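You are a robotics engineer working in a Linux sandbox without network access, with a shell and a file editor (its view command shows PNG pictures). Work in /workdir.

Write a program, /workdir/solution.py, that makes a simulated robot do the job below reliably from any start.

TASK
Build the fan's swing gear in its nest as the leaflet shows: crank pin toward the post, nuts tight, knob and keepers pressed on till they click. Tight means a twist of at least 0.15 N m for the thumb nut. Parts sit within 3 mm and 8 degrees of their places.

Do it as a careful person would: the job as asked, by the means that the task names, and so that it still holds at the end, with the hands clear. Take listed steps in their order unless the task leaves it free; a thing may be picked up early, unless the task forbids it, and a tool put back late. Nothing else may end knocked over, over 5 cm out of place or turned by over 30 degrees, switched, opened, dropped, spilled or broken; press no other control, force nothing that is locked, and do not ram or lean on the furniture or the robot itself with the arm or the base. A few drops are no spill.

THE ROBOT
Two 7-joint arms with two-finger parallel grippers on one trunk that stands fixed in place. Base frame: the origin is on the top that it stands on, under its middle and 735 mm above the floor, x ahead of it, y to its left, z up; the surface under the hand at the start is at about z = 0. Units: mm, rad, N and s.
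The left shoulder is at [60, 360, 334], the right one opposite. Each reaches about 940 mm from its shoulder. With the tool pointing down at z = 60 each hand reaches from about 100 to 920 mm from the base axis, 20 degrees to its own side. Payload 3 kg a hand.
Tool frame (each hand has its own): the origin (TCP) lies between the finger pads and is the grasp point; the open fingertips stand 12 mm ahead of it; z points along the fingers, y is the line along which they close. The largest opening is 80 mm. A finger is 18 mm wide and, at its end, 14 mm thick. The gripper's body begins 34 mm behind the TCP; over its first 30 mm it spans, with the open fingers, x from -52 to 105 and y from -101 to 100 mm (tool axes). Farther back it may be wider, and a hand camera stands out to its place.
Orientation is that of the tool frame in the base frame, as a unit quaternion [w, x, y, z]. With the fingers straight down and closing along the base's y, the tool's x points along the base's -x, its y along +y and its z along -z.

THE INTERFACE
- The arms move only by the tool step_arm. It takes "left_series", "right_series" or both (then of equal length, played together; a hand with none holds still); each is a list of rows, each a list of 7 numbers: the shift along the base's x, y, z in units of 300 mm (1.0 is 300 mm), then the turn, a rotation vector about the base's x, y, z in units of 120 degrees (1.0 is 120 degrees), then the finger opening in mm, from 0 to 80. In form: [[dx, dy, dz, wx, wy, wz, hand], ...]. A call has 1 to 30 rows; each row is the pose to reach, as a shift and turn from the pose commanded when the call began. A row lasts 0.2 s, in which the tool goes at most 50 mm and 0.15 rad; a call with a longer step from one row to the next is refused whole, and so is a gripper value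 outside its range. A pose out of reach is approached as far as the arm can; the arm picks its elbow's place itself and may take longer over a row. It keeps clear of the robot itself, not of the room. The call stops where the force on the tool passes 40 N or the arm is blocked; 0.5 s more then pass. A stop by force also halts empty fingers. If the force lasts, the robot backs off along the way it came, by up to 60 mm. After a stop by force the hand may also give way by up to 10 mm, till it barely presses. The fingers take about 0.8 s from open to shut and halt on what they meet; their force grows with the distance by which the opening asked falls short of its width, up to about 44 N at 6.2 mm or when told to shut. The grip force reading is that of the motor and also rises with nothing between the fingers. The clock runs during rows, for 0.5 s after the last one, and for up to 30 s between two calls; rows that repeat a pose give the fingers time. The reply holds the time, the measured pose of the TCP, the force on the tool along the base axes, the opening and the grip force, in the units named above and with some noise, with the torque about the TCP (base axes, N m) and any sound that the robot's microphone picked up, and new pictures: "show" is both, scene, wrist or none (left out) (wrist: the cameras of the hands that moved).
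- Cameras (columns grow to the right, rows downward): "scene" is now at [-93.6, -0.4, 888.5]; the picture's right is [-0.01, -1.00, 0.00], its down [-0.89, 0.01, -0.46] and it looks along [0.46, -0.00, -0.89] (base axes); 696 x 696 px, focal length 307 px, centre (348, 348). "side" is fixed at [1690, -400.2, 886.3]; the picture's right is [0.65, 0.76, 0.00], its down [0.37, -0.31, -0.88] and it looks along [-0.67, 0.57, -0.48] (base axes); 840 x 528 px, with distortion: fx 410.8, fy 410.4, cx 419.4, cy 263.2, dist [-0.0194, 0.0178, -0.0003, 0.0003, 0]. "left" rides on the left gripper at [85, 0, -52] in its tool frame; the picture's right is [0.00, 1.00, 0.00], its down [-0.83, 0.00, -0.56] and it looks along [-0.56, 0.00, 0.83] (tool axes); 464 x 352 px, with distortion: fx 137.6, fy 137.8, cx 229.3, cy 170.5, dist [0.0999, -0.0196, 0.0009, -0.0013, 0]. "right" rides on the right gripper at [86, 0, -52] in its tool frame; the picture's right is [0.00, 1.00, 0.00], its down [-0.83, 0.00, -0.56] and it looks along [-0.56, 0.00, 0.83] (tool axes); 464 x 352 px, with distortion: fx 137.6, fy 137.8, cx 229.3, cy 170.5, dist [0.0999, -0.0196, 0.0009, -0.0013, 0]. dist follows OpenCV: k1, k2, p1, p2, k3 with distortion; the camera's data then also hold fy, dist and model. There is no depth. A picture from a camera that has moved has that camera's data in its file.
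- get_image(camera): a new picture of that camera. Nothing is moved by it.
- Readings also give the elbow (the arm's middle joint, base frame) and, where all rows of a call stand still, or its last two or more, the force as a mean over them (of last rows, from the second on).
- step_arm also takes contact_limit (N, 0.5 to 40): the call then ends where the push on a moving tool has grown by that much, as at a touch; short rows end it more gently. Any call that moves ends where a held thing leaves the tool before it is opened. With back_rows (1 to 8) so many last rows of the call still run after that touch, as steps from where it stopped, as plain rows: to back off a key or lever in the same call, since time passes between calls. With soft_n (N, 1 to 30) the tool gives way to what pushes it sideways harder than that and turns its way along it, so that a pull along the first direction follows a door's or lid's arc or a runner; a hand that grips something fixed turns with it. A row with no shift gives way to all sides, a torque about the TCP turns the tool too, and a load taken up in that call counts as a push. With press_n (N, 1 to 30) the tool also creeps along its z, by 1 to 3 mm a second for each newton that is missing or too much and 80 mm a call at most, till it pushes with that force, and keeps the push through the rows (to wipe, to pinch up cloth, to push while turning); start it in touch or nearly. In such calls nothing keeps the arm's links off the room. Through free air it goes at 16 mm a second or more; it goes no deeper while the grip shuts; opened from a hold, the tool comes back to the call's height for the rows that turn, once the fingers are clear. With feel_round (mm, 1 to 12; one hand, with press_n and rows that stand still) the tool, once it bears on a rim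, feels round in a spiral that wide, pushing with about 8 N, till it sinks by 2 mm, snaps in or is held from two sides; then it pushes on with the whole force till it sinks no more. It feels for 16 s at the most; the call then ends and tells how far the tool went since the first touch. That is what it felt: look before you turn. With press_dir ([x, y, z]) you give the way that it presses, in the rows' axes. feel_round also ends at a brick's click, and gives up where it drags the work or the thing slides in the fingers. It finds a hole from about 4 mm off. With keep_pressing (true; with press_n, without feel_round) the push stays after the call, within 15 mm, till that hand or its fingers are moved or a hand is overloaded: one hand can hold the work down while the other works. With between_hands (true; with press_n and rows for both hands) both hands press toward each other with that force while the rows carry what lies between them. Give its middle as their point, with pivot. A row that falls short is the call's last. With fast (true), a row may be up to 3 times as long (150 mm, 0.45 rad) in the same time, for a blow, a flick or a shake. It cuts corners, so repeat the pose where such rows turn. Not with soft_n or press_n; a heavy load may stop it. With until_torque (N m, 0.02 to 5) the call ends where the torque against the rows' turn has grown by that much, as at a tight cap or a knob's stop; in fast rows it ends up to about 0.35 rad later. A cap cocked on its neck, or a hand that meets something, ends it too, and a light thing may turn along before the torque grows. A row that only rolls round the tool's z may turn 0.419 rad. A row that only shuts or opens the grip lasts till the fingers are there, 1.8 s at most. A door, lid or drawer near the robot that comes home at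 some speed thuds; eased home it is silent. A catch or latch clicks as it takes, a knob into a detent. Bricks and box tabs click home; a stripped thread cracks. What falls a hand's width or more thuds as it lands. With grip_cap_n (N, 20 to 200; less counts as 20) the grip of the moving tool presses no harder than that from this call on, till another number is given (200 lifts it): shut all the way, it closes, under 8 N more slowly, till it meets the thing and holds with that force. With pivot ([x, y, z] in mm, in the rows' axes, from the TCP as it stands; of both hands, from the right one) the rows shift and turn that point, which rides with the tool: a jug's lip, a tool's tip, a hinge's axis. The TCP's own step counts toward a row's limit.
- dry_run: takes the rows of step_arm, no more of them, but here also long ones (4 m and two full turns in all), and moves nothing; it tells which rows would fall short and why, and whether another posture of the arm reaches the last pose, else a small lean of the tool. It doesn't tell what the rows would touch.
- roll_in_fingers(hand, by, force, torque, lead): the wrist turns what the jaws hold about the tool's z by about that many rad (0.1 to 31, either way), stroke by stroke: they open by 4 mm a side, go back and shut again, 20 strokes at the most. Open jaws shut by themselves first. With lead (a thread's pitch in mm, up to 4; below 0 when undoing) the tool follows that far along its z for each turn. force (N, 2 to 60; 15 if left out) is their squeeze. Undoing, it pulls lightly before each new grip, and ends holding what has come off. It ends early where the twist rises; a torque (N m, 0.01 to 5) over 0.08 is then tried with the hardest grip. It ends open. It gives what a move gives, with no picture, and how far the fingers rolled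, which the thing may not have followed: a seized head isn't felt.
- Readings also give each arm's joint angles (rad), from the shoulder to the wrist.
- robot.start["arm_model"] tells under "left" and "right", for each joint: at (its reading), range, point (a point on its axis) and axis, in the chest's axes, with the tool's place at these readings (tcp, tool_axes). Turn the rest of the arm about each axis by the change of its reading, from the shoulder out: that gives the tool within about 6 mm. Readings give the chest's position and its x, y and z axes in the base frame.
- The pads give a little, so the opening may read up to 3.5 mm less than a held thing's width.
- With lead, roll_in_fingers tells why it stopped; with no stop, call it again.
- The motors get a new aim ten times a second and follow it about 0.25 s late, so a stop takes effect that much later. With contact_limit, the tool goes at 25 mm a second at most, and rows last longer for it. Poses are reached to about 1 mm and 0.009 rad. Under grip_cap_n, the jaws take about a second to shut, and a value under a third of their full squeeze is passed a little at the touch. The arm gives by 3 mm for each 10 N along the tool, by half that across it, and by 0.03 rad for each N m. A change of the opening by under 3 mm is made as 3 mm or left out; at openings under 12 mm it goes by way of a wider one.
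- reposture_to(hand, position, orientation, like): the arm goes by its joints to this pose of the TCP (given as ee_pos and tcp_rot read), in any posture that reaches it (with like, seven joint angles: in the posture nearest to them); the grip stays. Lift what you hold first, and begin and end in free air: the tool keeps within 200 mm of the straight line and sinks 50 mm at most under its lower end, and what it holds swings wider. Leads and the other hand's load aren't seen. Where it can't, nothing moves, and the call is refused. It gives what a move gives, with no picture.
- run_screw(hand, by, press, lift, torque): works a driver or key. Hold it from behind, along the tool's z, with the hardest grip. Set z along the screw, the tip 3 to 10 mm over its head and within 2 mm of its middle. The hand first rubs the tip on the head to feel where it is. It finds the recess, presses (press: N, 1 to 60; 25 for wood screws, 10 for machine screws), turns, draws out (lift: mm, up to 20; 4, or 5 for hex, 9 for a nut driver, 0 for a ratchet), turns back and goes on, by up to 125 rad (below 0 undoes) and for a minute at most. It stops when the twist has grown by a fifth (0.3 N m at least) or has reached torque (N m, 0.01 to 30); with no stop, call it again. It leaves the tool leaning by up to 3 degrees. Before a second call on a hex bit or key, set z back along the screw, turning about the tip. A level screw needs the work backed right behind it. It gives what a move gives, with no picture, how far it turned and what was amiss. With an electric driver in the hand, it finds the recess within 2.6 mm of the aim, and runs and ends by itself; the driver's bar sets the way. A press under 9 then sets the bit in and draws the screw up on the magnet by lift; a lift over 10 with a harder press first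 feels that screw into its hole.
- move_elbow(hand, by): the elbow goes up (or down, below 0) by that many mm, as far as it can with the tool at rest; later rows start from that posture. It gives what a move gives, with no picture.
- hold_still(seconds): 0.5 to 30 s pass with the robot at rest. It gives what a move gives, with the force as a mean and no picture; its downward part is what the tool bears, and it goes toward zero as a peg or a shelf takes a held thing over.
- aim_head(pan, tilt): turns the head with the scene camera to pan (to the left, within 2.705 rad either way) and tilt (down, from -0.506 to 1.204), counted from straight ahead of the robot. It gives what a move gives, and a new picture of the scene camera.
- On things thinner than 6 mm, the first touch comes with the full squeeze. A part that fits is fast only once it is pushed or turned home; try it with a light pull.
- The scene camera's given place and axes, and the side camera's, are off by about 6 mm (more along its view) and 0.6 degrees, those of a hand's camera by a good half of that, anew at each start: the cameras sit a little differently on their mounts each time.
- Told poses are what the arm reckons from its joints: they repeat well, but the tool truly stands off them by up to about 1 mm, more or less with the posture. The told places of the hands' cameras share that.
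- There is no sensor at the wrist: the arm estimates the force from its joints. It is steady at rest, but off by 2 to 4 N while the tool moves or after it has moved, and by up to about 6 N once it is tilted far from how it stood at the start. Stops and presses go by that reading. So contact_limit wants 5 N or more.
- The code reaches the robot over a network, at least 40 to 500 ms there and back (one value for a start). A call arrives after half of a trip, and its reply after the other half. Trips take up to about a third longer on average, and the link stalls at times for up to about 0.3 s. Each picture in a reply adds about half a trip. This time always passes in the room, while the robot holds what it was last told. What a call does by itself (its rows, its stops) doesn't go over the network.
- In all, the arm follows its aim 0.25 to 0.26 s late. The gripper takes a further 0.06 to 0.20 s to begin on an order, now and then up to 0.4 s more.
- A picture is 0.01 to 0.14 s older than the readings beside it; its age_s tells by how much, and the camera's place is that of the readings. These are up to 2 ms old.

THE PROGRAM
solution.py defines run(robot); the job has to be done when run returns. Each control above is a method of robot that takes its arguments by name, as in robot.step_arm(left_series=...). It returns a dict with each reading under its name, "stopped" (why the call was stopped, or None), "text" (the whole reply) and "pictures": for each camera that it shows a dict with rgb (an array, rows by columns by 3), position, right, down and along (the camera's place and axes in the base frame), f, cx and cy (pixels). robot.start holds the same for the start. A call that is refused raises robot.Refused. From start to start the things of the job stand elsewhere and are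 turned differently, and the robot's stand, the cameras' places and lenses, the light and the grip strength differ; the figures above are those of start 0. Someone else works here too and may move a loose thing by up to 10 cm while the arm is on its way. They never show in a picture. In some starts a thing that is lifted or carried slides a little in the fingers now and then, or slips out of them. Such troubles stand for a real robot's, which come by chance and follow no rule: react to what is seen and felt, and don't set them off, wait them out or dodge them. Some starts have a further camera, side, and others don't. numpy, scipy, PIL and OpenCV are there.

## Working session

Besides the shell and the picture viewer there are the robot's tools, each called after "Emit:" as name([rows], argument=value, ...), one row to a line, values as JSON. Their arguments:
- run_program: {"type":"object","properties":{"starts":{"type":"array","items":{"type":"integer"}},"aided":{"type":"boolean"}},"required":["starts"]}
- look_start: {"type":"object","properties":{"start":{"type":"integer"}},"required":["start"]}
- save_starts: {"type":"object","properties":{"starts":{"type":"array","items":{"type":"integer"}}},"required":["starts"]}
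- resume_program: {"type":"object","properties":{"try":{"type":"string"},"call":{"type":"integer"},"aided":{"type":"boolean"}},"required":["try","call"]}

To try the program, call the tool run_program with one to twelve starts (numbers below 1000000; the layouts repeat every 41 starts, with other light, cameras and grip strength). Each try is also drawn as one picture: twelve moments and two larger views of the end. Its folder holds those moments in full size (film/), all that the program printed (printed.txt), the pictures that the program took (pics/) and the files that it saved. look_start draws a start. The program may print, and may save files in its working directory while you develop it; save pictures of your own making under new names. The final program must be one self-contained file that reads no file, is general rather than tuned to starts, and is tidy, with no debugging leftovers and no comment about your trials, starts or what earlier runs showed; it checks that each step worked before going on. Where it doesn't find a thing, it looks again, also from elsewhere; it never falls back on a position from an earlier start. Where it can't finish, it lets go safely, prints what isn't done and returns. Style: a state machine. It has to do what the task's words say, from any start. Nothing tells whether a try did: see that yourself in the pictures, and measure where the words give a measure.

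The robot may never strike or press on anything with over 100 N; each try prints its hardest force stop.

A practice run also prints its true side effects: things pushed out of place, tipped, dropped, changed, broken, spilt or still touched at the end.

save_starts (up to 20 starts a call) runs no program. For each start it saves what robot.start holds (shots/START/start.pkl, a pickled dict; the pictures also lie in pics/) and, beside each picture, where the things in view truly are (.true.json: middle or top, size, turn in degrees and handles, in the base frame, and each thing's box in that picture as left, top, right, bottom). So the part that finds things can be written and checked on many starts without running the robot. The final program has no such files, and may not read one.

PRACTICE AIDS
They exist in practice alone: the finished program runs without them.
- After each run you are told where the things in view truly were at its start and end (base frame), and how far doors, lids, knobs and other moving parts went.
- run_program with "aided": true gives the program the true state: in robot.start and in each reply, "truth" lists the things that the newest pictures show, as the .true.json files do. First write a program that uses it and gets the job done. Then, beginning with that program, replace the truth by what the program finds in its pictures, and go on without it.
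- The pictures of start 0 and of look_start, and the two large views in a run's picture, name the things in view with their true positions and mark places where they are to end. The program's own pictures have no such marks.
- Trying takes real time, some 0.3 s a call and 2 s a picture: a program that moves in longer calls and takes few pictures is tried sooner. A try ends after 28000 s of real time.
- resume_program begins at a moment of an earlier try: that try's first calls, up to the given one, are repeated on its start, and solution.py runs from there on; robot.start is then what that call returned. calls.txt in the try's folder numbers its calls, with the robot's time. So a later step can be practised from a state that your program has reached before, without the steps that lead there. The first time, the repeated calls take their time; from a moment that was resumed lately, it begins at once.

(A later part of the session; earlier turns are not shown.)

```bash
cd /workdir && cat src/90_job.py
```

```text
# ---------------------------------------------------------------- the job

CALIBRATION_VIEWS = rad([(-30, 41, 28), (45, 11, 28), (100, 45, 10), (165, 26, 40)])
NUT_PITCH, NUT_TRAVEL, NUT_TCP, NUT_OPENING = 1.0, 6.05, 15.0, 36
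NUT_LEAD = NUT_PITCH / (2 * np.pi)
TIGHT, TOO_TIGHT = 0.17, 0.6
# The fingers twist hardest on the knurl's corners, so each round of short strokes starts at another angle.
STROKES = [(first, *6 * [0.12]) for first in (2.0, 2.035, 2.07)]
PUSHES = (15, 22, 30)
PIN_GRIP = vec(CRANK_THROW, 0, 57 + FINGERTIP)
BOSS = Shape(Cylinder(10.9, 45, 49.5))
PIN, CAPPED_PIN = Shape(CRANK.shape.solids[-1]), Shape(Cylinder(6.5, 54.3, 65.3, (CRANK_THROW, 0)))
CRANK_STEP, LINK_STEP, KEEPER_STEP = ([kind for kind, _ in STEPS].index(kind) for kind in (CRANK, LINK, KEEPER))
GLARE = 0.68
MOST_SETBACKS = 12


class Job:
    """The state machine. Each state is a method that returns the next state."""

    def __init__(self, robot):
        self.robot, self.cell = robot, Cell(robot)
        self.scout = Scout(self.cell)
        self.calibrated = self.tight = False
        self.step = self.setbacks = self.blocks = self.proud = 0
        self.shunned = []
        self.part = self.plan = self.held = self.goal = self.last_seen = None

    def run(self):
        state = self.find_case
        while state:
            try:
                state = state()
            except (Trouble, self.robot.Refused, ValueError, IndexError, cv2.error) as trouble:
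                print(f'Step {self.step + 1}: {trouble}')
                self.setbacks += 1
                state = self.recover
            if state and self.setbacks > MOST_SETBACKS:
                state = self.give_up()

    @property
    def kind(self):
        return STEPS[self.step][0]

    @property
    def seat(self):
        return self.cell.case.pose @ STEPS[self.step][1]

    @property
    def arm(self):
        return self.cell.arms[self.cell.active]

    # -- getting to know the table

    def find_case(self):
        cell = self.cell
        for hand, slant in product(HANDS, rad([25, 10])):
            if cell.find_case(cell.look_at(cell.board((0, 0, 10)), 300, slant + 0.05 * self.setbacks, hands=[hand])):
                return self.calibrate
        raise Trouble('the gear case is not to be seen')

    def calibrate(self):
        cell = self.cell
        middle = cell.board((0, -10, 25))
        pictures = [cell.look_at(middle, 150, slant, sight, hands=[hand], yaws=[yaw * MIRROR[hand][1]])
                    for hand in HANDS for yaw, slant, sight in CALIBRATION_VIEWS]
        support = cell.calibrate(pictures)
        dev('  calibrated', round(support, 2), cell.board.p, np.degrees(cell.board.yaw))  #DEV
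        if support < 0.45:
            raise Trouble('the pictures of the gear case do not agree')
        self.calibrated, self.scout.case_pictures = True, pictures[-3:]
        cell.loose = [Part(kind, cell.board @ kind.home) for kind, _ in STEPS if kind.home is not None]
        return self.survey

    def survey(self):
        """Maps the parts that are missing.

        One that is nowhere on the table may have fallen into its seat, or else lie where the map shows another.
        """
        cell = self.cell
        self.scout.survey(self.last_seen)
        cell.loose = [part for part in cell.loose if not (part.kind is self.kind and part.lies_at(self.seat))]
        if any(part.kind is self.kind for part in cell.loose):
            return self.choose
        self.setbacks += 1
        if self.setbacks > 3:
            cell.loose = [part for part in cell.loose if part.kind.home is not None]
        self.part, self.goal = Part(self.kind, self.seat), self.seat
        cell.fitted.append(self.part)
        return self.verify

    def lose_track(self):
        """Takes the part off the map, to be looked for again."""
        cell, self.last_seen = self.cell, self.part.centre
        cell.loose = [part for part in cell.loose if part is not self.part]
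        cell.fitted = [part for part in cell.fitted if part is not self.part]
        self.part = self.held = None

    def next_step(self):
        self.step, self.setbacks, self.shunned, self.tight = self.step + 1, 0, [], False
        self.part = self.last_seen = None
        return self.true_crank if self.step in (LINK_STEP, KEEPER_STEP, len(STEPS)) else self.choose

    # -- picking

    def choose(self):
        cell = self.cell
        if self.step == len(STEPS):
            return self.finish if self.all_clicked() else self.press_on_top
        planners = [Planner(cell, part, self.shunned) for part in cell.loose if part.kind is self.kind]
        if not planners:
            return self.survey
        found = best_plan(planners, bool(self.shunned))
        if found is None:
            self.part = planners[0].part
            raise Trouble(f'no grip on the {self.kind.name}')
        self.plan, self.part, self.blocks = found[1], found[1].part, 0
        dev('  plan', round(found[0], 2), self.plan.to_seat, 'risk', round(self.plan.risk, 1), self.plan.hand, dt(self.part.pose @ self.plan.grip.pose), '->', dt(self.plan.goal @ self.plan.grip.pose))  #DEV
        return self.approach

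    def approach(self):
        """Stops just above the part and checks that it still lies as mapped."""
        cell, part, grip = self.cell, self.part, self.plan.grip
        tool = part.pose @ grip.pose
        self.shunned.append((self.plan.hand, tool))
        cell.travel(self.plan.hand, self.plan.pick_posture)
        top = max(part.points[:, 2].max(), cell.board.p[2] + 12)
        above = top + 7 - tool(hand_corners(self.plan.opening))[:, 2].min()
        self.arm.come_down(tool, above, opening=self.plan.opening, contact_limit=14)
        picture = cell.photo(cell.active)
        lying = abs(part.pose.axis[2]) < 0.9
        if lying and part.kind is not SHAFT:
            spread = (0.7, 0.7, 0, 0, 0, 0.02)
        else:
            spread = (2, 2, 0.5, 0, 0, 0.05 * (lying or part.kind.fits is not None))
        pose, support = fit_body(part, [picture], spread, [*cell.things(part), cell.rim()])
        dev('  near', pose.p - part.pose.p, np.degrees(rot_log(pose.R @ part.pose.R.T)), round(support, 2), Part(part.kind, pose).centre, true(picture, part.kind))  #DEV
        if support < 0.33 or np.linalg.norm(pose(part.shape.centre) - part.centre) > 2.5 + 0.5 * self.setbacks:
            raise Trouble(f'the {part.kind.name} is not where it was')
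        part.pose = pose
        self.arm.go((pose @ grip.pose).raised(above))
        return self.rake if self.plan.place_posture is None else self.grip

    def grip(self):
        cell, arm, part, grip = self.cell, self.arm, self.part, self.plan.grip
        tool = part.pose @ grip.pose
        tips = tool(fingertips(self.plan.opening))
        if part.pose.axis[2] < 0.7 and (tips[:, 2] - cell.ground(tips)).min() < 1.5:
            arm.move(tool.raised(-4), 1, hold=1, contact_limit=6)
            dev('  touched', arm.tool.p - tool.p, arm.force)  #DEV
        else:
            arm.move(tool, 5, hold=1, contact_limit=10)
        if arm.aim.p[2] > tool.p[2] + 2:
            raise Trouble('the fingers met something on the way down')
        arm.set_opening(0)
        dev('  width', arm.width, arm.force, arm.tool.p - (part.pose @ grip.pose).p)  #DEV
        self.check_grip()
        held = arm.tool.inv() @ part.pose
        self.held = held.shifted(-held(grip.pose.p) * (0, 1, 0))
        cell.loose.remove(part)
        arm.load = self.held(part.shape.creases[0][::5])
        self.in_hand(cell.photo(arm.hand))  #DEV
        return self.carry
  #DEV
    def in_hand(self, picture):  #DEV
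        part = Part(self.part.kind, picture.tool @ self.held)  #DEV
        dev('  in hand TRUE', [((t[0] - part.centre) @ picture.tool.R, t[1:]) for t in true(picture, part.kind) if np.linalg.norm(t[0] - part.centre) < 25])  #DEV

    def grips_part(self):
        return abs(self.arm.width - self.plan.grip.width + 1) < 2.5

    def check_grip(self):
        if not self.grips_part():
            raise Trouble(f'the fingers do not hold the {self.part.kind.name}')

    def carry(self):
        self.cell.travel(self.plan.hand, self.plan.place_posture)
        self.check_grip()
        self.goal = self.plan.goal
        above = self.kind.entry + 8 if self.plan.to_seat else 20
        self.arm.come_down(self.goal @ self.held.inv(), above, contact_limit=12)
        return self.align if self.plan.to_seat else self.set_down

    def let_go(self):
        arm = self.arm
        self.part.pose, self.held = arm.tool @ self.held, None
        arm.load = np.zeros((0, 3))
        arm.set_opening(self.plan.grip.narrow)

    def lower_to_board(self):
        self.arm.move(self.goal.raised(-1) @ self.held.inv(), 2, hold=1, contact_limit=6)
        self.let_go()
        self.arm.rise()

    def set_down(self):
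        """Puts the part on the board, to be picked again in a better way."""
        self.shunned = []
        self.lower_to_board()
        return self.find_again

    def rake(self):
        """Sets one finger down behind the part and pushes it into the open."""
        arm, part = self.arm, self.part
        stroke = (self.plan.goal.p - part.pose.p) * (1, 1, 0)
        arm.move(part.pose @ self.plan.grip.pose, 3, hold=1, contact_limit=8)
        start = arm.aim
        dev('  behind', arm.tool.p - (part.pose @ self.plan.grip.pose).p, arm.force)  #DEV
        arm.move(start.shifted(stroke + RAKE_GAP * unit(stroke)), 3, hold=3, contact_limit=12)
        dev('  raked', arm.aim.p - start.p, stroke, arm.force)  #DEV
        arm.move(arm.aim.shifted(-RAKE_GAP * unit(stroke)))
        part.pose = part.pose.shifted(arm.aim.p - start.p)
        arm.rise()
        return self.find_again

    def find_again(self):
        """Maps a part anew after it was moved on the board."""
        kind = self.part.kind
        self.setbacks += 1
        self.lose_track()
        self.scout.inspect(kind, self.last_seen)
        return self.survey

    # -- fitting

    def align(self):
        """Brings the part right over its seat, by a picture that shows both."""
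        cell, arm, part = self.cell, self.arm, self.part
        in_case = cell.case.pose.inv() @ self.plan.goal
        for _ in range(3):
            self.check_grip()
            picture = cell.photo(arm.hand)
            part.pose = picture.tool @ self.held
            self.in_hand(picture)  #DEV
            case, _ = fit_body(cell.case, [picture], (1, 1, 1, 0.003, 0.003, 0.003), [part, *cell.fitted],
                               reaches=(3, 2, 1.5, 1.5))
            self.goal = case @ in_case
            dev('  case', case.p - cell.case.pose.p, round(_, 2), 'error', self.goal.p - part.pose.p, np.degrees(rot_log(self.goal.R @ part.pose.R.T)))  #DEV
            if np.linalg.norm((self.goal.p - part.pose.p)[:2]) < 0.4:
                break
            arm.go(self.goal.raised(self.kind.entry + 4) @ part.pose.inv() @ arm.aim, hold=1)
        return self.insert

    def offset(self):
        """How far the part in the hand is from its seat."""
        return self.arm.tool.p - (self.goal @ self.held.inv()).p

    def straighten(self):
        """Takes back most of a sideways drift, so that nothing is left leaning."""
        drift = self.offset() * (1, 1, 0)
        self.arm.move(self.arm.aim.shifted(-unit(drift) * max(np.linalg.norm(drift) - 0.7, 0)), 1, hold=1)

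    def insert(self):
        """Lowers the part till it bears. A few mm may be left over where it has slid down in the fingers."""
        arm, kind = self.arm, self.kind
        arm.move(arm.aim.raised(-self.offset()[2] - 2), 2, hold=1, contact_limit=7)
        dev('  short by', round(self.offset()[2], 2), self.offset()[:2], arm.force)  #DEV
        self.check_grip()
        if self.offset()[2] > kind.proud + 1.5:
            arm.press(10, 2, feel_round=3 + 2 * self.blocks)
            dev('  felt, short by', round(self.offset()[2], 2), self.offset()[:2], arm.force, extra(self.cell.reply))  #DEV
            self.check_grip()
            if self.offset()[2] > max(kind.proud + 3.5, 5.5):
                raise Trouble(f'the {kind.name} does not go in')
            self.straighten()
        return {NUT: self.screw, KNOB: self.press, KEEPER: self.press}.get(kind, self.release)

    def leave_in_seat(self):
        self.part.pose, self.held = self.goal, None
        self.arm.load = np.zeros((0, 3))
        self.cell.fitted.append(self.part)

    def release(self):
        self.leave_in_seat()
        self.arm.set_opening(self.plan.grip.narrow)
        return self.verify

    def screw(self):
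        """Runs the nut down its stud. The hand drifts as it rolls, so it is set right between the runs."""
        if self.held is None:
            self.cell.hover(self.goal.p + NUT_TCP * UP, HEADINGS, self.proud, NUT_OPENING)
        else:
            self.leave_in_seat()
            self.proud = NUT_TRAVEL
        arm = self.arm
        for _ in range(4):
            rolled, tight = arm.roll(float(np.clip(self.proud / NUT_LEAD + 2, 3, 31)), 0.2, NUT_PITCH)
            self.proud -= rolled * NUT_LEAD
            dev('  rolled', rolled, tight, arm.tool.p - self.goal.p)  #DEV
            tool = tool_pose(self.goal.p + (NUT_TCP + max(self.proud, 0)) * UP, tool_yaw(arm.aim))
            arm.move(tool, 3, hold=1, opening=NUT_OPENING, contact_limit=10)
            if self.proud < (1 if tight else 0):
                break
        return self.tighten

    def tighten(self):
        """Turns the nut on with the full grip. Its twist is read at rest, as the drop when the fingers let go."""
        arm, stud = self.arm, self.goal.p
        for stroke in np.ravel(STROKES):
            if stroke > 1:
                arm.wind_back(sum(STROKES[0]) + 0.3, stud)
            arm.set_opening(0)
            if abs(arm.width - NUT.width + 1) > 2.5:
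                raise Trouble('the fingers do not hold the nut')
            arm.turn(-stroke, stud, until_torque=TOO_TIGHT)
            loaded = arm.twist
            dev('  twist', stroke, round(loaded, 3), arm.width, arm.reading('finger_force'), arm.tool.p - stud, arm.q[6])  #DEV
            arm.set_opening(NUT_OPENING)
            dev('    drop', round(loaded - arm.twist, 3))  #DEV
            self.tight = loaded - arm.twist > TIGHT
            if self.tight:
                return self.verify
        raise Trouble('the nut does not get tight')

    def push_fits(self):
        """The push-on parts that are on their pins, or being put there, the latest first."""
        parts = self.cell.fitted + [self.part] * (self.held is not None)
        return [part for part in reversed(parts) if part.kind in CAPS]

    def all_clicked(self):
        return self.cell.clicked >= len(self.push_fits())

    def push_till_click(self, forces):
        """Pushes harder and harder, and then eases off. A force of None is the most that the arm gives."""
        arm = self.arm
        for force in forces:
            if not self.all_clicked():
                if force:
                    arm.press(force, 8)
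                else:
                    arm.move(arm.aim.raised(-18), 2, hold=1)
                dev('  pressed', force, arm.tool.p - self.goal.p, arm.force, extra(self.cell.reply)[1:])  #DEV
        arm.press(7, 6)
        dev('  eased', arm.tool.p - self.goal.p, arm.force)  #DEV

    def press(self):
        self.push_till_click(PUSHES)
        self.straighten()
        return self.release

    def press_on_top(self):
        """Presses with the shut fingertips on the parts of which one has not clicked."""
        self.setbacks += 1
        for part in self.push_fits():
            if not self.all_clicked():
                top = self.cell.hover(part.pose((0, 0, part.kind.height + FINGERTIP)), HEADINGS, part.kind.proud + 6, 0)
                self.arm.move(top.raised(-2), 2, hold=1, contact_limit=7)
                dev('  touch', self.arm.tool.p - top.p)  #DEV
                self.push_till_click((*PUSHES, None))
        if not self.all_clicked() and self.setbacks > 2:
            print('No click was heard, though the knob and keepers were pressed as hard as the arm can.')
            self.cell.clicked = len(self.push_fits())
        return self.verify if self.part else self.true_crank

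    def verify(self):
        """Looks whether the part sits in its seat, and decides what is still to be done with it."""
        part, kind = self.part, self.kind
        found, support = self.scout.near(part)
        seated = support > 0 and found.lies_at(part.pose)
        on_pin = support > 0 and np.linalg.norm((found.centre - part.centre)[:2]) < 2.5
        if kind is NUT and on_pin and not (seated and self.tight):
            self.setbacks, self.proud = self.setbacks + 1, max(found.centre[2] - part.centre[2], 0)
            return self.screw
        if kind in CAPS and on_pin:
            return self.next_step if self.all_clicked() else self.press_on_top
        if seated and (self.tight or not kind.proud):
            return self.next_step
        print(f'Step {self.step + 1}: the {kind.name} is not in its seat')
        self.lose_track()
        self.setbacks, self.tight = self.setbacks + 1, False
        if support > 0.45:
            self.cell.loose.append(found)
        return self.survey

    # -- the crank's turn

    def crank_turn(self, picture, pin, span):
        """How doubtful a picture of the crank is, the pose of its boss, and the turn of the pin from there.

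        Glare on the lid makes it as bright as the boss, and then the edges mislead.
        """
        cell, crank = self.cell, self.cell.fitted[CRANK_STEP]
        others = [body for body in cell.things(crank) if body.distance(crank.pose((CRANK_THROW, 0, 62))) > 0]
        seat = cell.case.pose @ STEPS[CRANK_STEP][1]
        boss, boss_support = fit_body(Body(BOSS, seat), [picture], (1.5, 1.5, 0.3, 0, 0, 0),
                                      others + [Body(pin, seat)], reaches=(3, 2, 1.5, 1.5))
        on_boss, on_lid = (picture.brightness(boss(circle(radius, (0, 0, 49.5))[0])) for radius in (9, 15))
        turns = rad(np.arange(-span, span + 1, 3))
        shifts = rot_z(turns) @ (CRANK_THROW * seat.R[:, 0]) - CRANK_THROW * seat.R[:, 0]
        turn = turns[picture.edge_match(Body(pin, boss), shifts, others).argmax()]
        pose, support = fit_body(Body(pin, boss @ Pose(R=rot_z(turn))), [picture], (0.2, 1, 0.3, 0, 0, 0), others,
                                 boss.R @ rot_z(turn), (2, 1.5, 1.5))
        x, y, _ = boss.inv()(pose((CRANK_THROW, 0, 0)))
        dev('  crank', np.degrees(turn), np.degrees(np.arctan2(y, x)).round(1), boss.p - seat.p, round(boss_support, 2), round(support, 2), round(on_lid / on_boss, 2), true(picture, CRANK))  #DEV
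        doubt = 2 * (min(support, boss_support) < 0.3) + on_lid / on_boss
        return doubt, boss, np.arctan2(y, x)

    def true_crank(self):
        """Checks that the crank pin still points at the post, and turns the crank back if not."""
        cell, seat = self.cell, self.cell.case.pose @ STEPS[CRANK_STEP][1]
        pin, span = CAPPED_PIN if self.step > KEEPER_STEP else PIN, 45 if self.step > LINK_STEP else 180
        for _ in range(4):
            views = []
            for side in (0, np.pi):
                if not views or views[0][0] > GLARE:
                    tool = cell.hover(seat(PIN_GRIP), [seat.yaw + side], 16, 30)
                    views.append(self.crank_turn(cell.photo(cell.active), pin, span))
            doubt, boss, turn = min(views, key=lambda view: view[0])
            if doubt > 2 or abs(turn) < rad(3 if doubt < GLARE else 9):
                return self.choose
            self.turn_crank(tool, boss, turn)
        print('The crank pin may not point quite at the post.')
        return self.choose

    def turn_crank(self, tool, crank, turn):
        """Takes the pin between the fingertips and moves it round toward the post."""
        arm, stroke = self.arm, np.clip(turn, -0.7, 0.7)
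        at_pin = Pose(crank(rot_z(turn) @ PIN_GRIP), rot_z(stroke) @ tool.R)
        arm.go(at_pin.raised(16))
        arm.go(at_pin, 4, hold=1, contact_limit=8)
        arm.set_opening(0)
        arm.turn(-stroke, crank.p)
        arm.set_opening(30)

    # -- the end, and setbacks

    def finish(self):
        for arm in self.cell.arms.values():
            arm.withdraw()
        print('The swing gear is built.')

    def put_aside(self):
        self.part.pose = self.arm.tool @ self.held
        self.plan = Planner(self.cell, self.part).put_aside(self.plan)

    def recover(self):
        """Gets the hand clear, and goes on from what it still holds."""
        if not self.calibrated:
            return self.find_case
        if self.held is not None and self.grips_part():
            self.arm.rise()
            self.blocks += 1
            if self.blocks > 1:
                self.put_aside()
            return self.carry
        if self.held is not None:
            self.let_go()
        self.arm.set_opening(max(self.arm.opening, self.arm.width + 8))
        self.arm.rise()
        if self.part in self.cell.fitted:
            return self.verify
        if self.part is not None:
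            self.lose_track()
        return self.survey if self.step < len(STEPS) else self.finish

    def give_up(self):
        """Puts down what the hand holds, clears the table and says what is left."""
        with suppress(Trouble, self.robot.Refused):
            if self.held is not None and self.grips_part():
                self.arm.rise()
                self.put_aside()
                self.carry()
                self.lower_to_board()
        for arm in self.cell.arms.values():
            with suppress(Trouble, self.robot.Refused):
                arm.set_opening(max(arm.opening, arm.width + 8))
                arm.withdraw()
        print('Not done:', ', '.join(kind.name for kind, _ in STEPS[self.step:]) or 'the last check')
```

```bash
cd /workdir && cat src/80_plan.py; cat src/35_parts.py
```

```text
# ---------------------------------------------------------------- choosing a grip

HEADINGS = rad(np.arange(0, 360, 10))
LEANS = rad(np.arange(-180, 180, 7.5))
# How far beside and ahead of the TCP the grip point lies, how far it is moved up the part, and what that costs.
PLAIN_HOLDS = [(0, 6, 0, 0.0), (0, 3, 0, 0.3), (0, 8.5, 0, 0.6), (0, 7, 4, 1.2)]
FACE_HOLDS = [(0, 6, 0, 1.5), (0, 10, 0, 2.0), (0, 14, 0, 3.0)]
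EDGE_HOLDS = list(product((-7.5, -4, 0, 4, 7.5), (3, 7, 10.5), (0, 3, 9), [0.5]))
DETOUR, RAKING, CLEARING, SPARE, RISKY = 2.0, 8.0, 4.0, 2.0, 4.5
MOST_DROP, RAKE_GAP = 8.0, 3.5


class Grip:
    """The tool's pose in a part's frame. twin is the grip with which a round part goes down just the same."""

    def __init__(self, pose, width, cost, twin=None):
        self.pose, self.width, self.cost, self.twin = pose, width, cost, twin or self
        self.wide, self.narrow = round(min(width + 11, 80)), round(max(width + 6, 13))


# A part is picked with a hand and a grip, and goes to its seat or down on the board for a new grip.
# Without a place_posture it is not picked up, but raked to its goal.
Plan = namedtuple('Plan', 'part hand grip opening pick_posture goal place_posture to_seat risk')


def grips_across(kind, holds):
    places = [(kind.grip, kind.width, 0)] + [(z * UP, width, SPARE) for z, width in kind.spare]
    for (point, width, extra), lean, (aside, ahead, up, cost) in product(places, LEANS, holds):
        tool = tool_pose(point + up * np.sign(np.cos(lean)) * UP, 0, lean)
        yield Grip(tool @ Pose((aside, 0, -ahead)), width, cost + extra)


def grips_on_faces(kind, holds):
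    """The grips on the two ends of a round part."""
    for side, (aside, ahead, up, cost) in product(SIDES, holds):
        if kind.fits is None and kind.height < 70 and not up:
            tool = Pose(kind.shape.centre, rot_vec(vec(side * np.pi / 2, 0, 0)))
            yield Grip(tool @ Pose((aside, 0, -ahead)), kind.height, cost)


@lru_cache(None)
def plain_grips(kind):
    return [*grips_across(kind, PLAIN_HOLDS), *filter(partial(bite, kind), grips_on_faces(kind, FACE_HOLDS))]


@lru_cache(None)
def edge_grips(kind):
    """Grips for tight places, which hold a part with only an edge or a corner of the pads."""
    grips = [*grips_across(kind, EDGE_HOLDS), *grips_on_faces(kind, EDGE_HOLDS)]
    return [grip for grip in (drawn_back(kind, grip, (0, 0, 0)) for grip in grips) if grip.cost < np.inf]


def from_all_sides(kind, grips):
    """Yields the grips turned round a part and, if its ends are alike, end for end."""
    for grip, heading in product(grips, HEADINGS if kind.sides is None else rad(kind.sides)):
        twin = grip if kind.fits is None else None
        turned = Grip(grip.pose.turned(rot_z(heading), kind.grip), grip.width, grip.cost, twin)
        yield turned
        if kind.two_ended:
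            yield Grip(kind.flip @ turned.pose, grip.width, grip.cost, turned.twin)


def bite(kind, grip):
    """How long the patch is in which the pads lie on the part; 0 if it keeps to their very rims."""
    pad = lattice(9, 0, 9, 0.5)
    points = pad + (0, grip.width / 2 - 0.4, FINGERTIP - 9)
    touching = pad[(kind.shape.distance(grip.pose([points, points * (1, -1, 1)])) < 0).all(0)]
    return np.linalg.norm(np.ptp(touching, axis=0)) if (np.abs(touching).max(1) <= 7).any() else 0.0


@lru_cache(None)
def drawn_back(kind, grip, shift):
    """A grip moved by a shift in the tool's frame, with a cost for the hold that this loses."""
    moved = Grip(grip.pose @ Pose(shift), grip.width, 0)
    hold = bite(kind, moved)
    moved.cost = grip.cost + 0.5 + 8 / hold if hold > 3 else np.inf
    return moved


def attitude(hand, tool):
    """A first guess at how awkward a tool pose is; infinite for one that is out of the question."""
    upright, roll = -tool.R[2, 2], abs(tool.R[2, 1])
    if upright < 0.375 or roll > 0.5:
        return np.inf
    return 2.2 * np.arccos(min(upright, 1)) + 3 * roll + unhandiness(hand, tool_yaw(tool))


class Planner:
    """Searches the hands, and the ways to grip a part, for the move with the most room."""

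    def __init__(self, cell, part, shunned=(), others=None):
        self.cell, self.part, self.kind, self.shunned = cell, part, part.kind, shunned
        self.others = others or cell.things(part)
        self.picking, self.grips = lru_cache(None)(self.picking), lru_cache(None)(self.grips)

    def off_the_ground(self, grip):
        """A grip, raised if the fingers would meet the ground."""
        tool = self.part.pose @ grip.pose
        tips = tool(fingertips(grip.wide))
        lack = (self.cell.ground(tips) + 1 - tips[:, 2]).max()
        if lack < 0.15:
            return grip
        upward = tool.R[2] * (1, 0, 1)
        shift = (lack * upward / (upward @ upward)).round(1)
        twin = drawn_back(self.kind, grip.twin, tuple(shift))
        return Grip(grip.pose @ Pose(shift), grip.width, twin.cost, twin)

    def may_do(self, grip):
        """A quick test that the hand stays off the ground and the robot's feet."""
        tool = self.part.pose @ grip.pose
        corners = tool(hand_corners(grip.narrow))
        return (grip.cost < np.inf and (corners[:, 2] > self.cell.ground(corners)).all()
                and foot_gap(tool(HAND_SPHERES), RADII[HAND_FROM:]) > LEAST_ROOM)

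    def grips(self, choice):
        """The grips of a choice that are worth a closer look."""
        grips = (grip for grip in from_all_sides(self.kind, choice(self.kind))
                 if attitude('left', self.part.pose @ grip.pose) < np.inf)
        if choice is plain_grips:
            grips = map(self.off_the_ground, grips)
        return sorted(filter(self.may_do, grips), key=lambda grip: grip.cost)

    def access(self, hand, grip, pose, opening, bodies, margin=0.0):
        """The cost of having the hand on a part at a pose, and the posture above it; None if it cannot be."""
        tool = pose @ grip.pose
        crowding = self.cell.crowding(tool, opening, bodies, margin)
        if crowding is None:
            return None
        lowest = min(tool(hand_points(opening))[:, 2].min(), Part(self.kind, pose).points[:, 2].min())
        found = self.cell.arms[hand].posture_for(tool, SAFE_HEIGHT - lowest)
        return found and (crowding + 0.5 * found[0], found[1])

    def failures(self, hand, tool):
        """A cost for the picks like this one that were tried before."""
        offsets = [np.linalg.norm(tool.p - old.p) for old_hand, old in self.shunned
                   if hand == old_hand and np.trace(tool.R @ old.R.T) > 2.75]
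        return sum(2 * (offset < 30) + 2 * ramp(offset, 6, 2) for offset in offsets)

    def picking(self, hand, grip):
        """The cost of taking the part with a grip, the opening for that and the posture above it; or None."""
        def reach(opening):
            found = self.access(hand, grip, self.part.pose, opening, self.others + [self.part], 2.5)
            return found and (found[0], (opening, found[1]))

        found = cheapest([(0, grip.wide), (1.5, grip.narrow)], reach)
        if found:
            eye = (self.part.pose @ grip.pose).raised(20)(self.cell.lenses[hand].on_tool.p)
            return found[0] + 1.5 * any(body.hides(self.part.centre[None], eye)[0] for body in self.others), found[1]

    def can_pick(self, choice, most=RISKY):
        """Whether some grip of a choice takes the part at less than a cost."""
        found = (self.picking(hand, grip) for grip, hand in product(self.grips(choice), HANDS))
        return any(pick and pick[0] < most for pick in found)

    def placing(self, hand, grip, goals):
        """The best of some (cost, pose of the part): its cost, the pose and the posture above it; or None."""
        def reach(pose):
            found = self.access(hand, grip, pose, grip.narrow, self.others)
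            return found and (found[0], (pose, found[1]))
        return cheapest([(cost + attitude(hand, pose @ grip.pose), pose) for cost, pose in goals], reach)

    def search(self, choice, goals, to_seat):
        """The best plan with its cost, or None. goals(grip) lists (cost, pose of the part)."""
        goals = lru_cache(None)(goals)

        @lru_cache(None)
        def least(hand, grip):
            return min((cost + attitude(hand, pose @ grip.pose) for cost, pose in goals(grip)), default=np.inf)

        @lru_cache(None)
        def placing(hand, grip):
            return self.placing(hand, grip, goals(grip))

        def complete(option):
            hand, grip = option
            start = self.picking(hand, grip)
            end = start and placing(hand, grip.twin)
            if end:
                goal = end[1][0] @ grip.twin.pose @ grip.pose.inv()
                risk = start[0] + self.failures(hand, self.part.pose @ grip.pose)
                plan = Plan(self.part, hand, grip, *start[1], goal, end[1][1], to_seat, risk)
                return start[0] + end[0] - least(hand, grip.twin), plan

        options = []
        for hand, grip in product(HANDS, self.grips(choice)):
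            tool = self.part.pose @ grip.pose
            cost = attitude(hand, tool) + grip.cost + 0.1 * (hand != self.cell.active)
            if cost < np.inf:
                options.append((cost + self.failures(hand, tool) + least(hand, grip.twin), (hand, grip)))
        return cheapest(options, complete)

    def to_seat(self):
        """A plan to fit the part. One that can stand is gripped from above, and a nut right along its axis."""
        slant = rad(1 if self.kind is NUT else 50 if self.kind.tilt == 0 else 180)
        turns = HEADINGS if self.kind.fits is None else rad(self.kind.fits)
        goals = [(0.0, self.cell.seat_for(self.kind) @ Pose(R=rot_z(turn))) for turn in turns]
        return self.search(plain_grips, lambda grip: goals if angle_between(grip.pose.axis, -UP) <= slant else [], True)

    def goals_at(self, spot, grip):
        """The ways to put the part down at a spot, the cheaper the nearer they are to how it should rest.

        One that cannot stand is easiest to take up again with its top toward the robot.
        """
        goals = []
        for lean in rad(np.arange(-60, 61, 7.5)):
            tool = tool_pose((0, 0, 0), 0, lean)
            part = Part(self.kind, tool @ grip.pose.inv())
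            bottom = part.points[:, 2].min()
            drop = max(bottom - tool(hand_corners(grip.narrow))[:, 2].min() + 1.2, 0)
            pose = part.pose.shifted(spot - part.centre * (1, 1, 0) + UP * (drop - bottom))
            tilt = np.arccos(np.clip(abs(pose.axis[2]) if self.kind.two_ended else pose.axis[2], -1, 1))
            if drop < MOST_DROP:
                cost = DETOUR + 10 * abs(tilt - self.kind.tilt) + 0.4 * drop
                goals += [(cost, pose.turned(rot_z(turn), spot)) for turn in HEADINGS[::3]]
        return [(cost + self.kind.tilt * (1 + pose.axis[0]), pose) for cost, pose in goals]

    def can_be_fitted_from(self, spot):
        """Whether a part that cannot stand could go to its seat from where it would lie at a spot."""
        lying = Part(self.kind, Pose(R=rot_y(-self.kind.tilt)))
        lying.pose = lying.laid_down()
        lying.pose = lying.pose.shifted(spot - (*lying.centre[:2], lying.points[:, 2].min()))
        return Planner(self.cell, lying, others=self.others).to_seat() is not None

    def open_spots(self):
        """Yields places on the board with much room round them, far enough apart to be worth trying each."""
        points = self.cell.board(lattice(130, 300, 0, 10))
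        room = np.min([body.distance(points + 4 * UP) for body in self.others], 0)
        from_foot = np.hypot(points[:, 0] - SHOULDER[0], np.abs(points[:, 1]) + SHOULDER[1])
        from_edge = 160 - np.abs(points[:, 0] - self.cell.board.p[0])
        cost = np.linalg.norm(points - self.part.centre, axis=1) / 20 - np.minimum(from_foot, 320) / 5
        cost -= np.minimum(room, 60) + np.minimum(from_edge, 60) / 2
        spots = []
        for point in points[cost.argsort()]:
            if len(spots) < 12 and all(np.linalg.norm(point - spot) > 70 for spot in spots):
                spots.append(point)
                if self.kind.tilt == 0 or self.can_be_fitted_from(point):
                    yield point

    def to_open_board(self, choice):
        """A plan to put the part down so that it can be gripped in a better way."""
        spots = islice(self.open_spots(), 2 * self.can_pick(choice, np.inf))
        return best_of(self.search(choice, partial(self.goals_at, spot), False) for spot in spots)

    def put_aside(self, plan):
        """A plan under way, changed so that the part goes down on the board."""
        for spot in self.open_spots():
            found = self.placing(plan.hand, plan.grip, self.goals_at(spot, plan.grip))
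            if found:
                return plan._replace(goal=found[1][0], place_posture=found[1][1], to_seat=False)
        raise Trouble(f'no room to put the {self.kind.name} down')

    def rakes(self, heading):
        """The ways to set one finger of the open hand behind the part for a push, as (cost, (hand, grip))."""
        part, rakes = self.part, []
        way, across, _ = rot_z(heading).T
        extent = (part.points - part.centre) @ way
        sweep = np.linspace(0, np.ptp(extent), 9)[:, None, None] * way + (RAKE_GAP + 1) * way
        for side, lean, roll, aside in product(SIDES, rad(np.arange(-30, 51, 7.5)), rad([0, 8, 15]), range(-8, 9, 4)):
            tool = tool_pose((0, 0, 0), heading - side * np.pi / 2, lean).turned(rot_vec(-roll * across), 0 * UP)
            pad = lattice(9, 0, 9, 1.5) + (0, -40 * side, FINGERTIP - 9)
            ahead = extent.min() - RAKE_GAP - (tool(pad) @ way).max()
            tool = tool.shifted(part.centre + ahead * way + (aside - tool((0, 0, 9)) @ across) * across)
            corners = tool(hand_corners(80))
            tool = tool.raised((self.cell.ground(corners) + 1.5 - corners[:, 2]).max())
            touching = tool(pad)[(part.distance(tool(pad) + sweep) < 0).any(0)]
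            grip = Grip(part.pose.inv() @ tool, 80, 0)
            if len(touching) > 4 and self.may_do(grip):
                cost = 12 / len(touching) + 3 * abs((touching.mean(0) - part.centre) @ across) / self.kind.shape.radius
                rakes += [(cost + attitude(hand, tool) + self.failures(hand, tool), (hand, grip)) for hand in HANDS]
        return rakes

    def free_run(self, way):
        """The poses through which the part can slide in a direction, at steps of 5 mm."""
        cell, poses = self.cell, []
        level = cell.ground(self.part.centre)
        for distance in range(5, 115, 5):
            moved = Part(self.kind, self.part.pose.shifted(distance * way))
            solid = moved.centre + np.linspace(0, 1, 6)[:, None, None] * (moved.points - moved.centre)
            gap = min(body.distance(solid).min() for body in self.others + cell.scenery())
            if gap < 0 or (cell.ground(solid) != level).any() or TABLE.distance(cell.board.inv()(solid)).max() > 0:
                break
            poses.append(moved.pose)
        return poses

    def slides(self):
        """Yields (cost, (heading, poses on the way)) for the ways to slide the part."""
        for heading in np.arctan2(*self.part.pose.axis[1::-1]) + VIEW_HEADINGS:
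            run = self.free_run(rot_z(heading)[:, 0])
            for steps in {min(len(run), most) for most in (7, 12, 22)} - {0, 1}:
                yield RAKING + abs(steps - 9) / 6, (heading, run[:steps])

    def rake(self):
        """A plan to push the part over the ground to where it can be gripped."""
        rakes = lru_cache(None)(self.rakes)

        def stroke(poses, option):
            hand, grip = option
            tools = [pose @ grip.pose for pose in (self.part.pose, *poses)]
            gaps = foot_gap(np.array([tool(HAND_SPHERES) for tool in tools]), RADII[HAND_FROM:])
            start = gaps.min() >= min(gaps[0], 0) and self.picking(hand, grip)
            end = start and self.access(hand, grip, poses[-1], 80, self.others)
            if end and all(self.cell.crowding(tool, 80, self.others, 0) is not None for tool in tools[1:-1]):
                return start[0] + end[0], Plan(self.part, hand, grip, *start[1], poses[-1], None, False, start[0])

        def complete(slide):
            heading, poses = slide
            found = cheapest(rakes(heading), partial(stroke, poses), patience=20)
            moved = Planner(self.cell, Part(self.kind, poses[-1]), others=self.others)
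            return found if found and moved.can_pick(plain_grips) else None

        return cheapest(self.slides(), complete, patience=12)

    def make_room(self):
        """A plan to put down elsewhere a loose part that keeps the hand from this one."""
        cell = self.cell
        gaps = {other: other.distance(self.part.points).min() for other in cell.loose if other is not self.part}
        for other in sorted(gaps, key=gaps.get)[:3]:
            if Planner(cell, self.part, others=cell.things(self.part, other)).can_pick(plain_grips):
                found = Planner(cell, other, self.shunned).to_open_board(plain_grips)
                if found:
                    return found[0] + CLEARING, found[1]
        return None


def best_plan(planners, second_try):
    """The best plan for any of some parts, with its cost; None if there is none.

    A part goes straight to its seat unless that is risky, or awkward at a second try.
    """
    found = best_of(planner.to_seat() for planner in planners)
    if found is None or found[1].risk > RISKY or second_try and found[0] > 5:
        found = best_of([found, *(planner.to_open_board(plain_grips) for planner in planners)])
    if found is None or found[1].risk > RISKY:
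        for planner in planners:
            found = best_of([found, planner.to_open_board(edge_grips), planner.rake(), planner.make_room()])
    return found


# ---------------------------------------------------------------- the parts
# The board's frame has its origin in the middle of the board's top; the case's frame is the same while
# the case sits in its nest. The post is toward -y. Each round part has its axis along its own z.

BOARD_TOP, WALL_Y = 12.0, -660.0
SPINDLE_Y, AXLE_Y, CRANK_Y, POST_Y, SLOT_Y, STUD_X, CRANK_THROW = 32.0, 6.0, -24.0, -88.0, 51.4, 41.0, 7.0
SIDES = (1, -1)

CASE = Shape(
    Box((-29, 29), (-53, 63), (0, 12), holes=[(0, y, 2.7) for y in (SPINDLE_Y, AXLE_Y, CRANK_Y)]),
    Box((-29, 29), (-53, -50), (12, 26)), Box((-29, 29), (60, 63), (12, 26)), Box((-11, 11), (-99, -53), (0, 8)),
    Cylinder(6, 8, 52, (0, POST_Y)), Cylinder(2.9, 52, 66, (0, POST_Y)),
    *[Box((26 * s, 29 * s), y, (12, top)) for s in SIDES
      for y, top in (((-53, 46.9), 26), ((46.9, 55.9), 17.2), ((55.9, 63), 26))],
    *[Cylinder(r, z0, z1, (STUD_X * s, 0)) for s in SIDES for r, z0, z1 in ((8, 0, 45), (2.7, 45, 61))])
FIXTURES = [
    Shape(Box((-20, 20), (63.5, 77), (0, 10)), Box((-15, 15), (-113, -99.5), (0, 10)),
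          *[Box((29.5 * s, 43 * s), y, (0, 10)) for s in SIDES for y in ((-50, -18), (8, 40))]),
    Shape(*[Box((x - 1.5, x + 1.5), (158, 182), (0, 15)) for x in (-88, -31)]),
    *[Shape(Box((x - 13, x + 13), (y - 13, y + 13), (0, 9))) for x, y in ((-90, 250), (-90, 320), (30, 240))],
    Shape(*[Box((-32, -18), (y - 4, y + 4), (0, 8)) for y in (-178.5, -221.5)]),
    Shape(Cylinder(3.7, 0, 3.5, (-100, -170)))]
BOARD = Shape(Box((-160, 160), (-420, 420), (-BOARD_TOP, 0)))
BOARD_SIDES = Shape(Box((-160, 160), (-420, 420), (-30, -7)))
LABEL = Shape(Box((-159, -137), (-57, 57), (-1, 0)))
TABLE = Box((-410, 300), (WALL_Y + 8, 515), (-100, 200))
LEAFLET, LEAFLET_PLACE = Shape(Box((0, 200), (-228, 228), (0, 305))), Pose((171, 0, -BOARD_TOP), rot_y(rad(29)))


class Kind:
    """A kind of part.

    grip, width: the point that goes between the pads, and what they close on.
    spare: the height and width of other places by which it can be taken.
    entry: how far above its seat it first meets anything.
    proud: how far above its seat it rests till it is screwed or pressed on.
    sides: the headings from which it can be gripped (None: any).
    fits: the turns about its z that leave it looking the same (None: any).
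    tilt: how its z leans when it rests on the bare board.
    home: the pose that its holder on the board gives it.
    """

    def __init__(self, name, colour, solids, grip, width, entry, proud=0, sides=None, fits=None, two_ended=False,
                 tilt=0, home=None, spare=()):
        self.name, self.colour, self.shape = name, colour, Shape(*solids)
        self.grip, self.width, self.entry, self.proud = vec(*grip), width, entry, proud
        self.sides, self.fits, self.two_ended, self.tilt, self.home = sides, fits, two_ended, rad(tilt), home
        self.spare, self.flip = spare, Pose().turned(rot_y(np.pi), self.shape.centre)
        self.height = np.ptp(self.shape.creases[0][:, 2])
        self.girth = np.sort(np.ptp(self.shape.creases[0], axis=0))[1]


ALONG_X, ALONG_Y = rot_y(np.pi / 2), rot_z(-np.pi / 2)
SHAFT = Kind('worm shaft', 'grey', [Cylinder(6.8, -47, -31.5), Cylinder(3.8, -31.5, 36), Cylinder(5.5, -24, 24)],
             (0, 0, -41), 14, 11, tilt=90, home=Pose((-60, 170, 14), ALONG_X), spare=[(0, 11)])
AXLE = Kind('idler axle', 'brass', [Cylinder(2.7, 0, 38.6)],
            (0, 0, 30), 5.5, 9, two_ended=True, tilt=90, home=Pose((-90, 320, 0)), spare=[(19, 5.5), (39, 5.5)])
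SPINDLE = Kind('clutch spindle', 'grey',
               [Cylinder(2.7, 0, 9), Cylinder(7.7, 9, 15), Cylinder(3.9, 15, 54.5), Cylinder(2.7, 54.5, 63)],
               (0, 0, 42), 8, 9, tilt=90, home=Pose((-90, 250, 0)), spare=[(12, 15.4), (29, 8), (52, 8)])
IDLER = Kind('idler gear', 'red', [Cylinder(18, 0, 6.2, bore=2.9), Cylinder(8.1, 6.2, 22.3, bore=2.9)],
             (0, 0, 18), 16, 30, spare=[(3, 35.5)])
CRANK = Kind('crank gear', 'grey',
             [Cylinder(2.7, 0, 16), Cylinder(22.2, 16, 22), Cylinder(5.8, 22, 39.5), Cylinder(10.9, 39.5, 49.5),
              Cylinder(2.7, 49.5, 63.3, (CRANK_THROW, 0))],
             (0, 0, 43.5), 22, 15, fits=[0], tilt=39, spare=[(19, 44)])
WORM_GEAR = Kind('worm gear', 'green', [Cylinder(14.1, 0, 6.1, bore=3.9), Cylinder(7.6, 6.1, 15.6, bore=3.9)],
                 (0, 0, 14), 15, 48, spare=[(3, 28)])
SPRING = Kind('clutch spring', 'grey', [Cylinder(6.1, 0, 9.7, bore=4.7)], (0, 0, 8), 12.5, 32, two_ended=True)
LID = Kind('lid', 'grey',
           [Box((-63, 53), (-29, 29), (19, 22), holes=[(-SPINDLE_Y, 0, 4.6), (-CRANK_Y, 0, 11.7)]),
            Box((-63, -60), (-29, 29), (0, 19)), Box((50, 53), (-29, 29), (0, 19)),
            *[Box((-63, 53), (26 * s, 29 * s), (0, 19)) for s in SIDES],
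            *[Box((-7, 7), (29 * s, 36 * s), (19, 22)) for s in SIDES],
            *[Cylinder(9, 19, 22, (0, STUD_X * s), bore=4.1) for s in SIDES]],
           (-23, 0, 13), 58, 21, sides=[0, 180], fits=[0])
NUT = Kind('thumb nut', 'brass', [Cylinder(6, 0, 4, bore=3.4), Cylinder(12.6, 4, 13, bore=3.4)],
           (0, 0, 9), 24.5, 13, proud=6.5)
LINK = Kind('link', 'grey',
            [Box((-23.5, 23.5), (-6, 6), (0, 5)), *[Cylinder(7.5, 0, 5, (28.5 * s, 0), bore=3.8) for s in SIDES]],
            (0, 0, 4.5), 12, 14, sides=[0, 180], fits=[0, 180], two_ended=True, home=Pose((-25, -200, 8), ALONG_Y))
KNOB = Kind('pull knob', 'grey', [Cylinder(10, 0, 6, bore=3), Cylinder(10, 6, 17.6)], (0, 0, 13), 20, 9, proud=2.5)
KEEPER = Kind('keeper', 'blue', [Cylinder(6.5, 0, 6, bore=3), Cylinder(6.5, 6, 11.6)], (0, 0, 8), 13, 9, proud=2)
CAPS = (KNOB, KEEPER)

# The leaflet's steps: each part and its seat in the case's frame.
STEPS = [(SHAFT, Pose((0, SLOT_Y, 21), ALONG_X)),
         (AXLE, Pose((0, AXLE_Y, 3))), (SPINDLE, Pose((0, SPINDLE_Y, 3))),
         (IDLER, Pose((0, AXLE_Y, 12))),
         (CRANK, Pose((0, CRANK_Y, 3), ALONG_Y)), (WORM_GEAR, Pose((0, SPINDLE_Y, 18))),
         (SPRING, Pose((0, SPINDLE_Y, 34))),
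         (LID, Pose((0, 0, 26), ALONG_Y)),
         (NUT, Pose((STUD_X, 0, 48))), (NUT, Pose((-STUD_X, 0, 48))),
         (LINK, Pose((0, (CRANK_Y - CRANK_THROW + POST_Y) / 2, 52.3), ALONG_Y)),
         (KNOB, Pose((0, SPINDLE_Y, 57.5))),
         (KEEPER, Pose((0, CRANK_Y - CRANK_THROW, 57.3))), (KEEPER, Pose((0, POST_Y, 57.3)))]


class Part(Body):
    def __init__(self, kind, pose):
        super().__init__(kind.shape, pose, kind.colour)
        self.kind = kind

    def lies_at(self, pose):
        shift = np.linalg.norm(self.centre - pose(self.shape.centre))
        return shift < 3 and angle_between(self.pose.axis, pose.axis) < rad(8)
```

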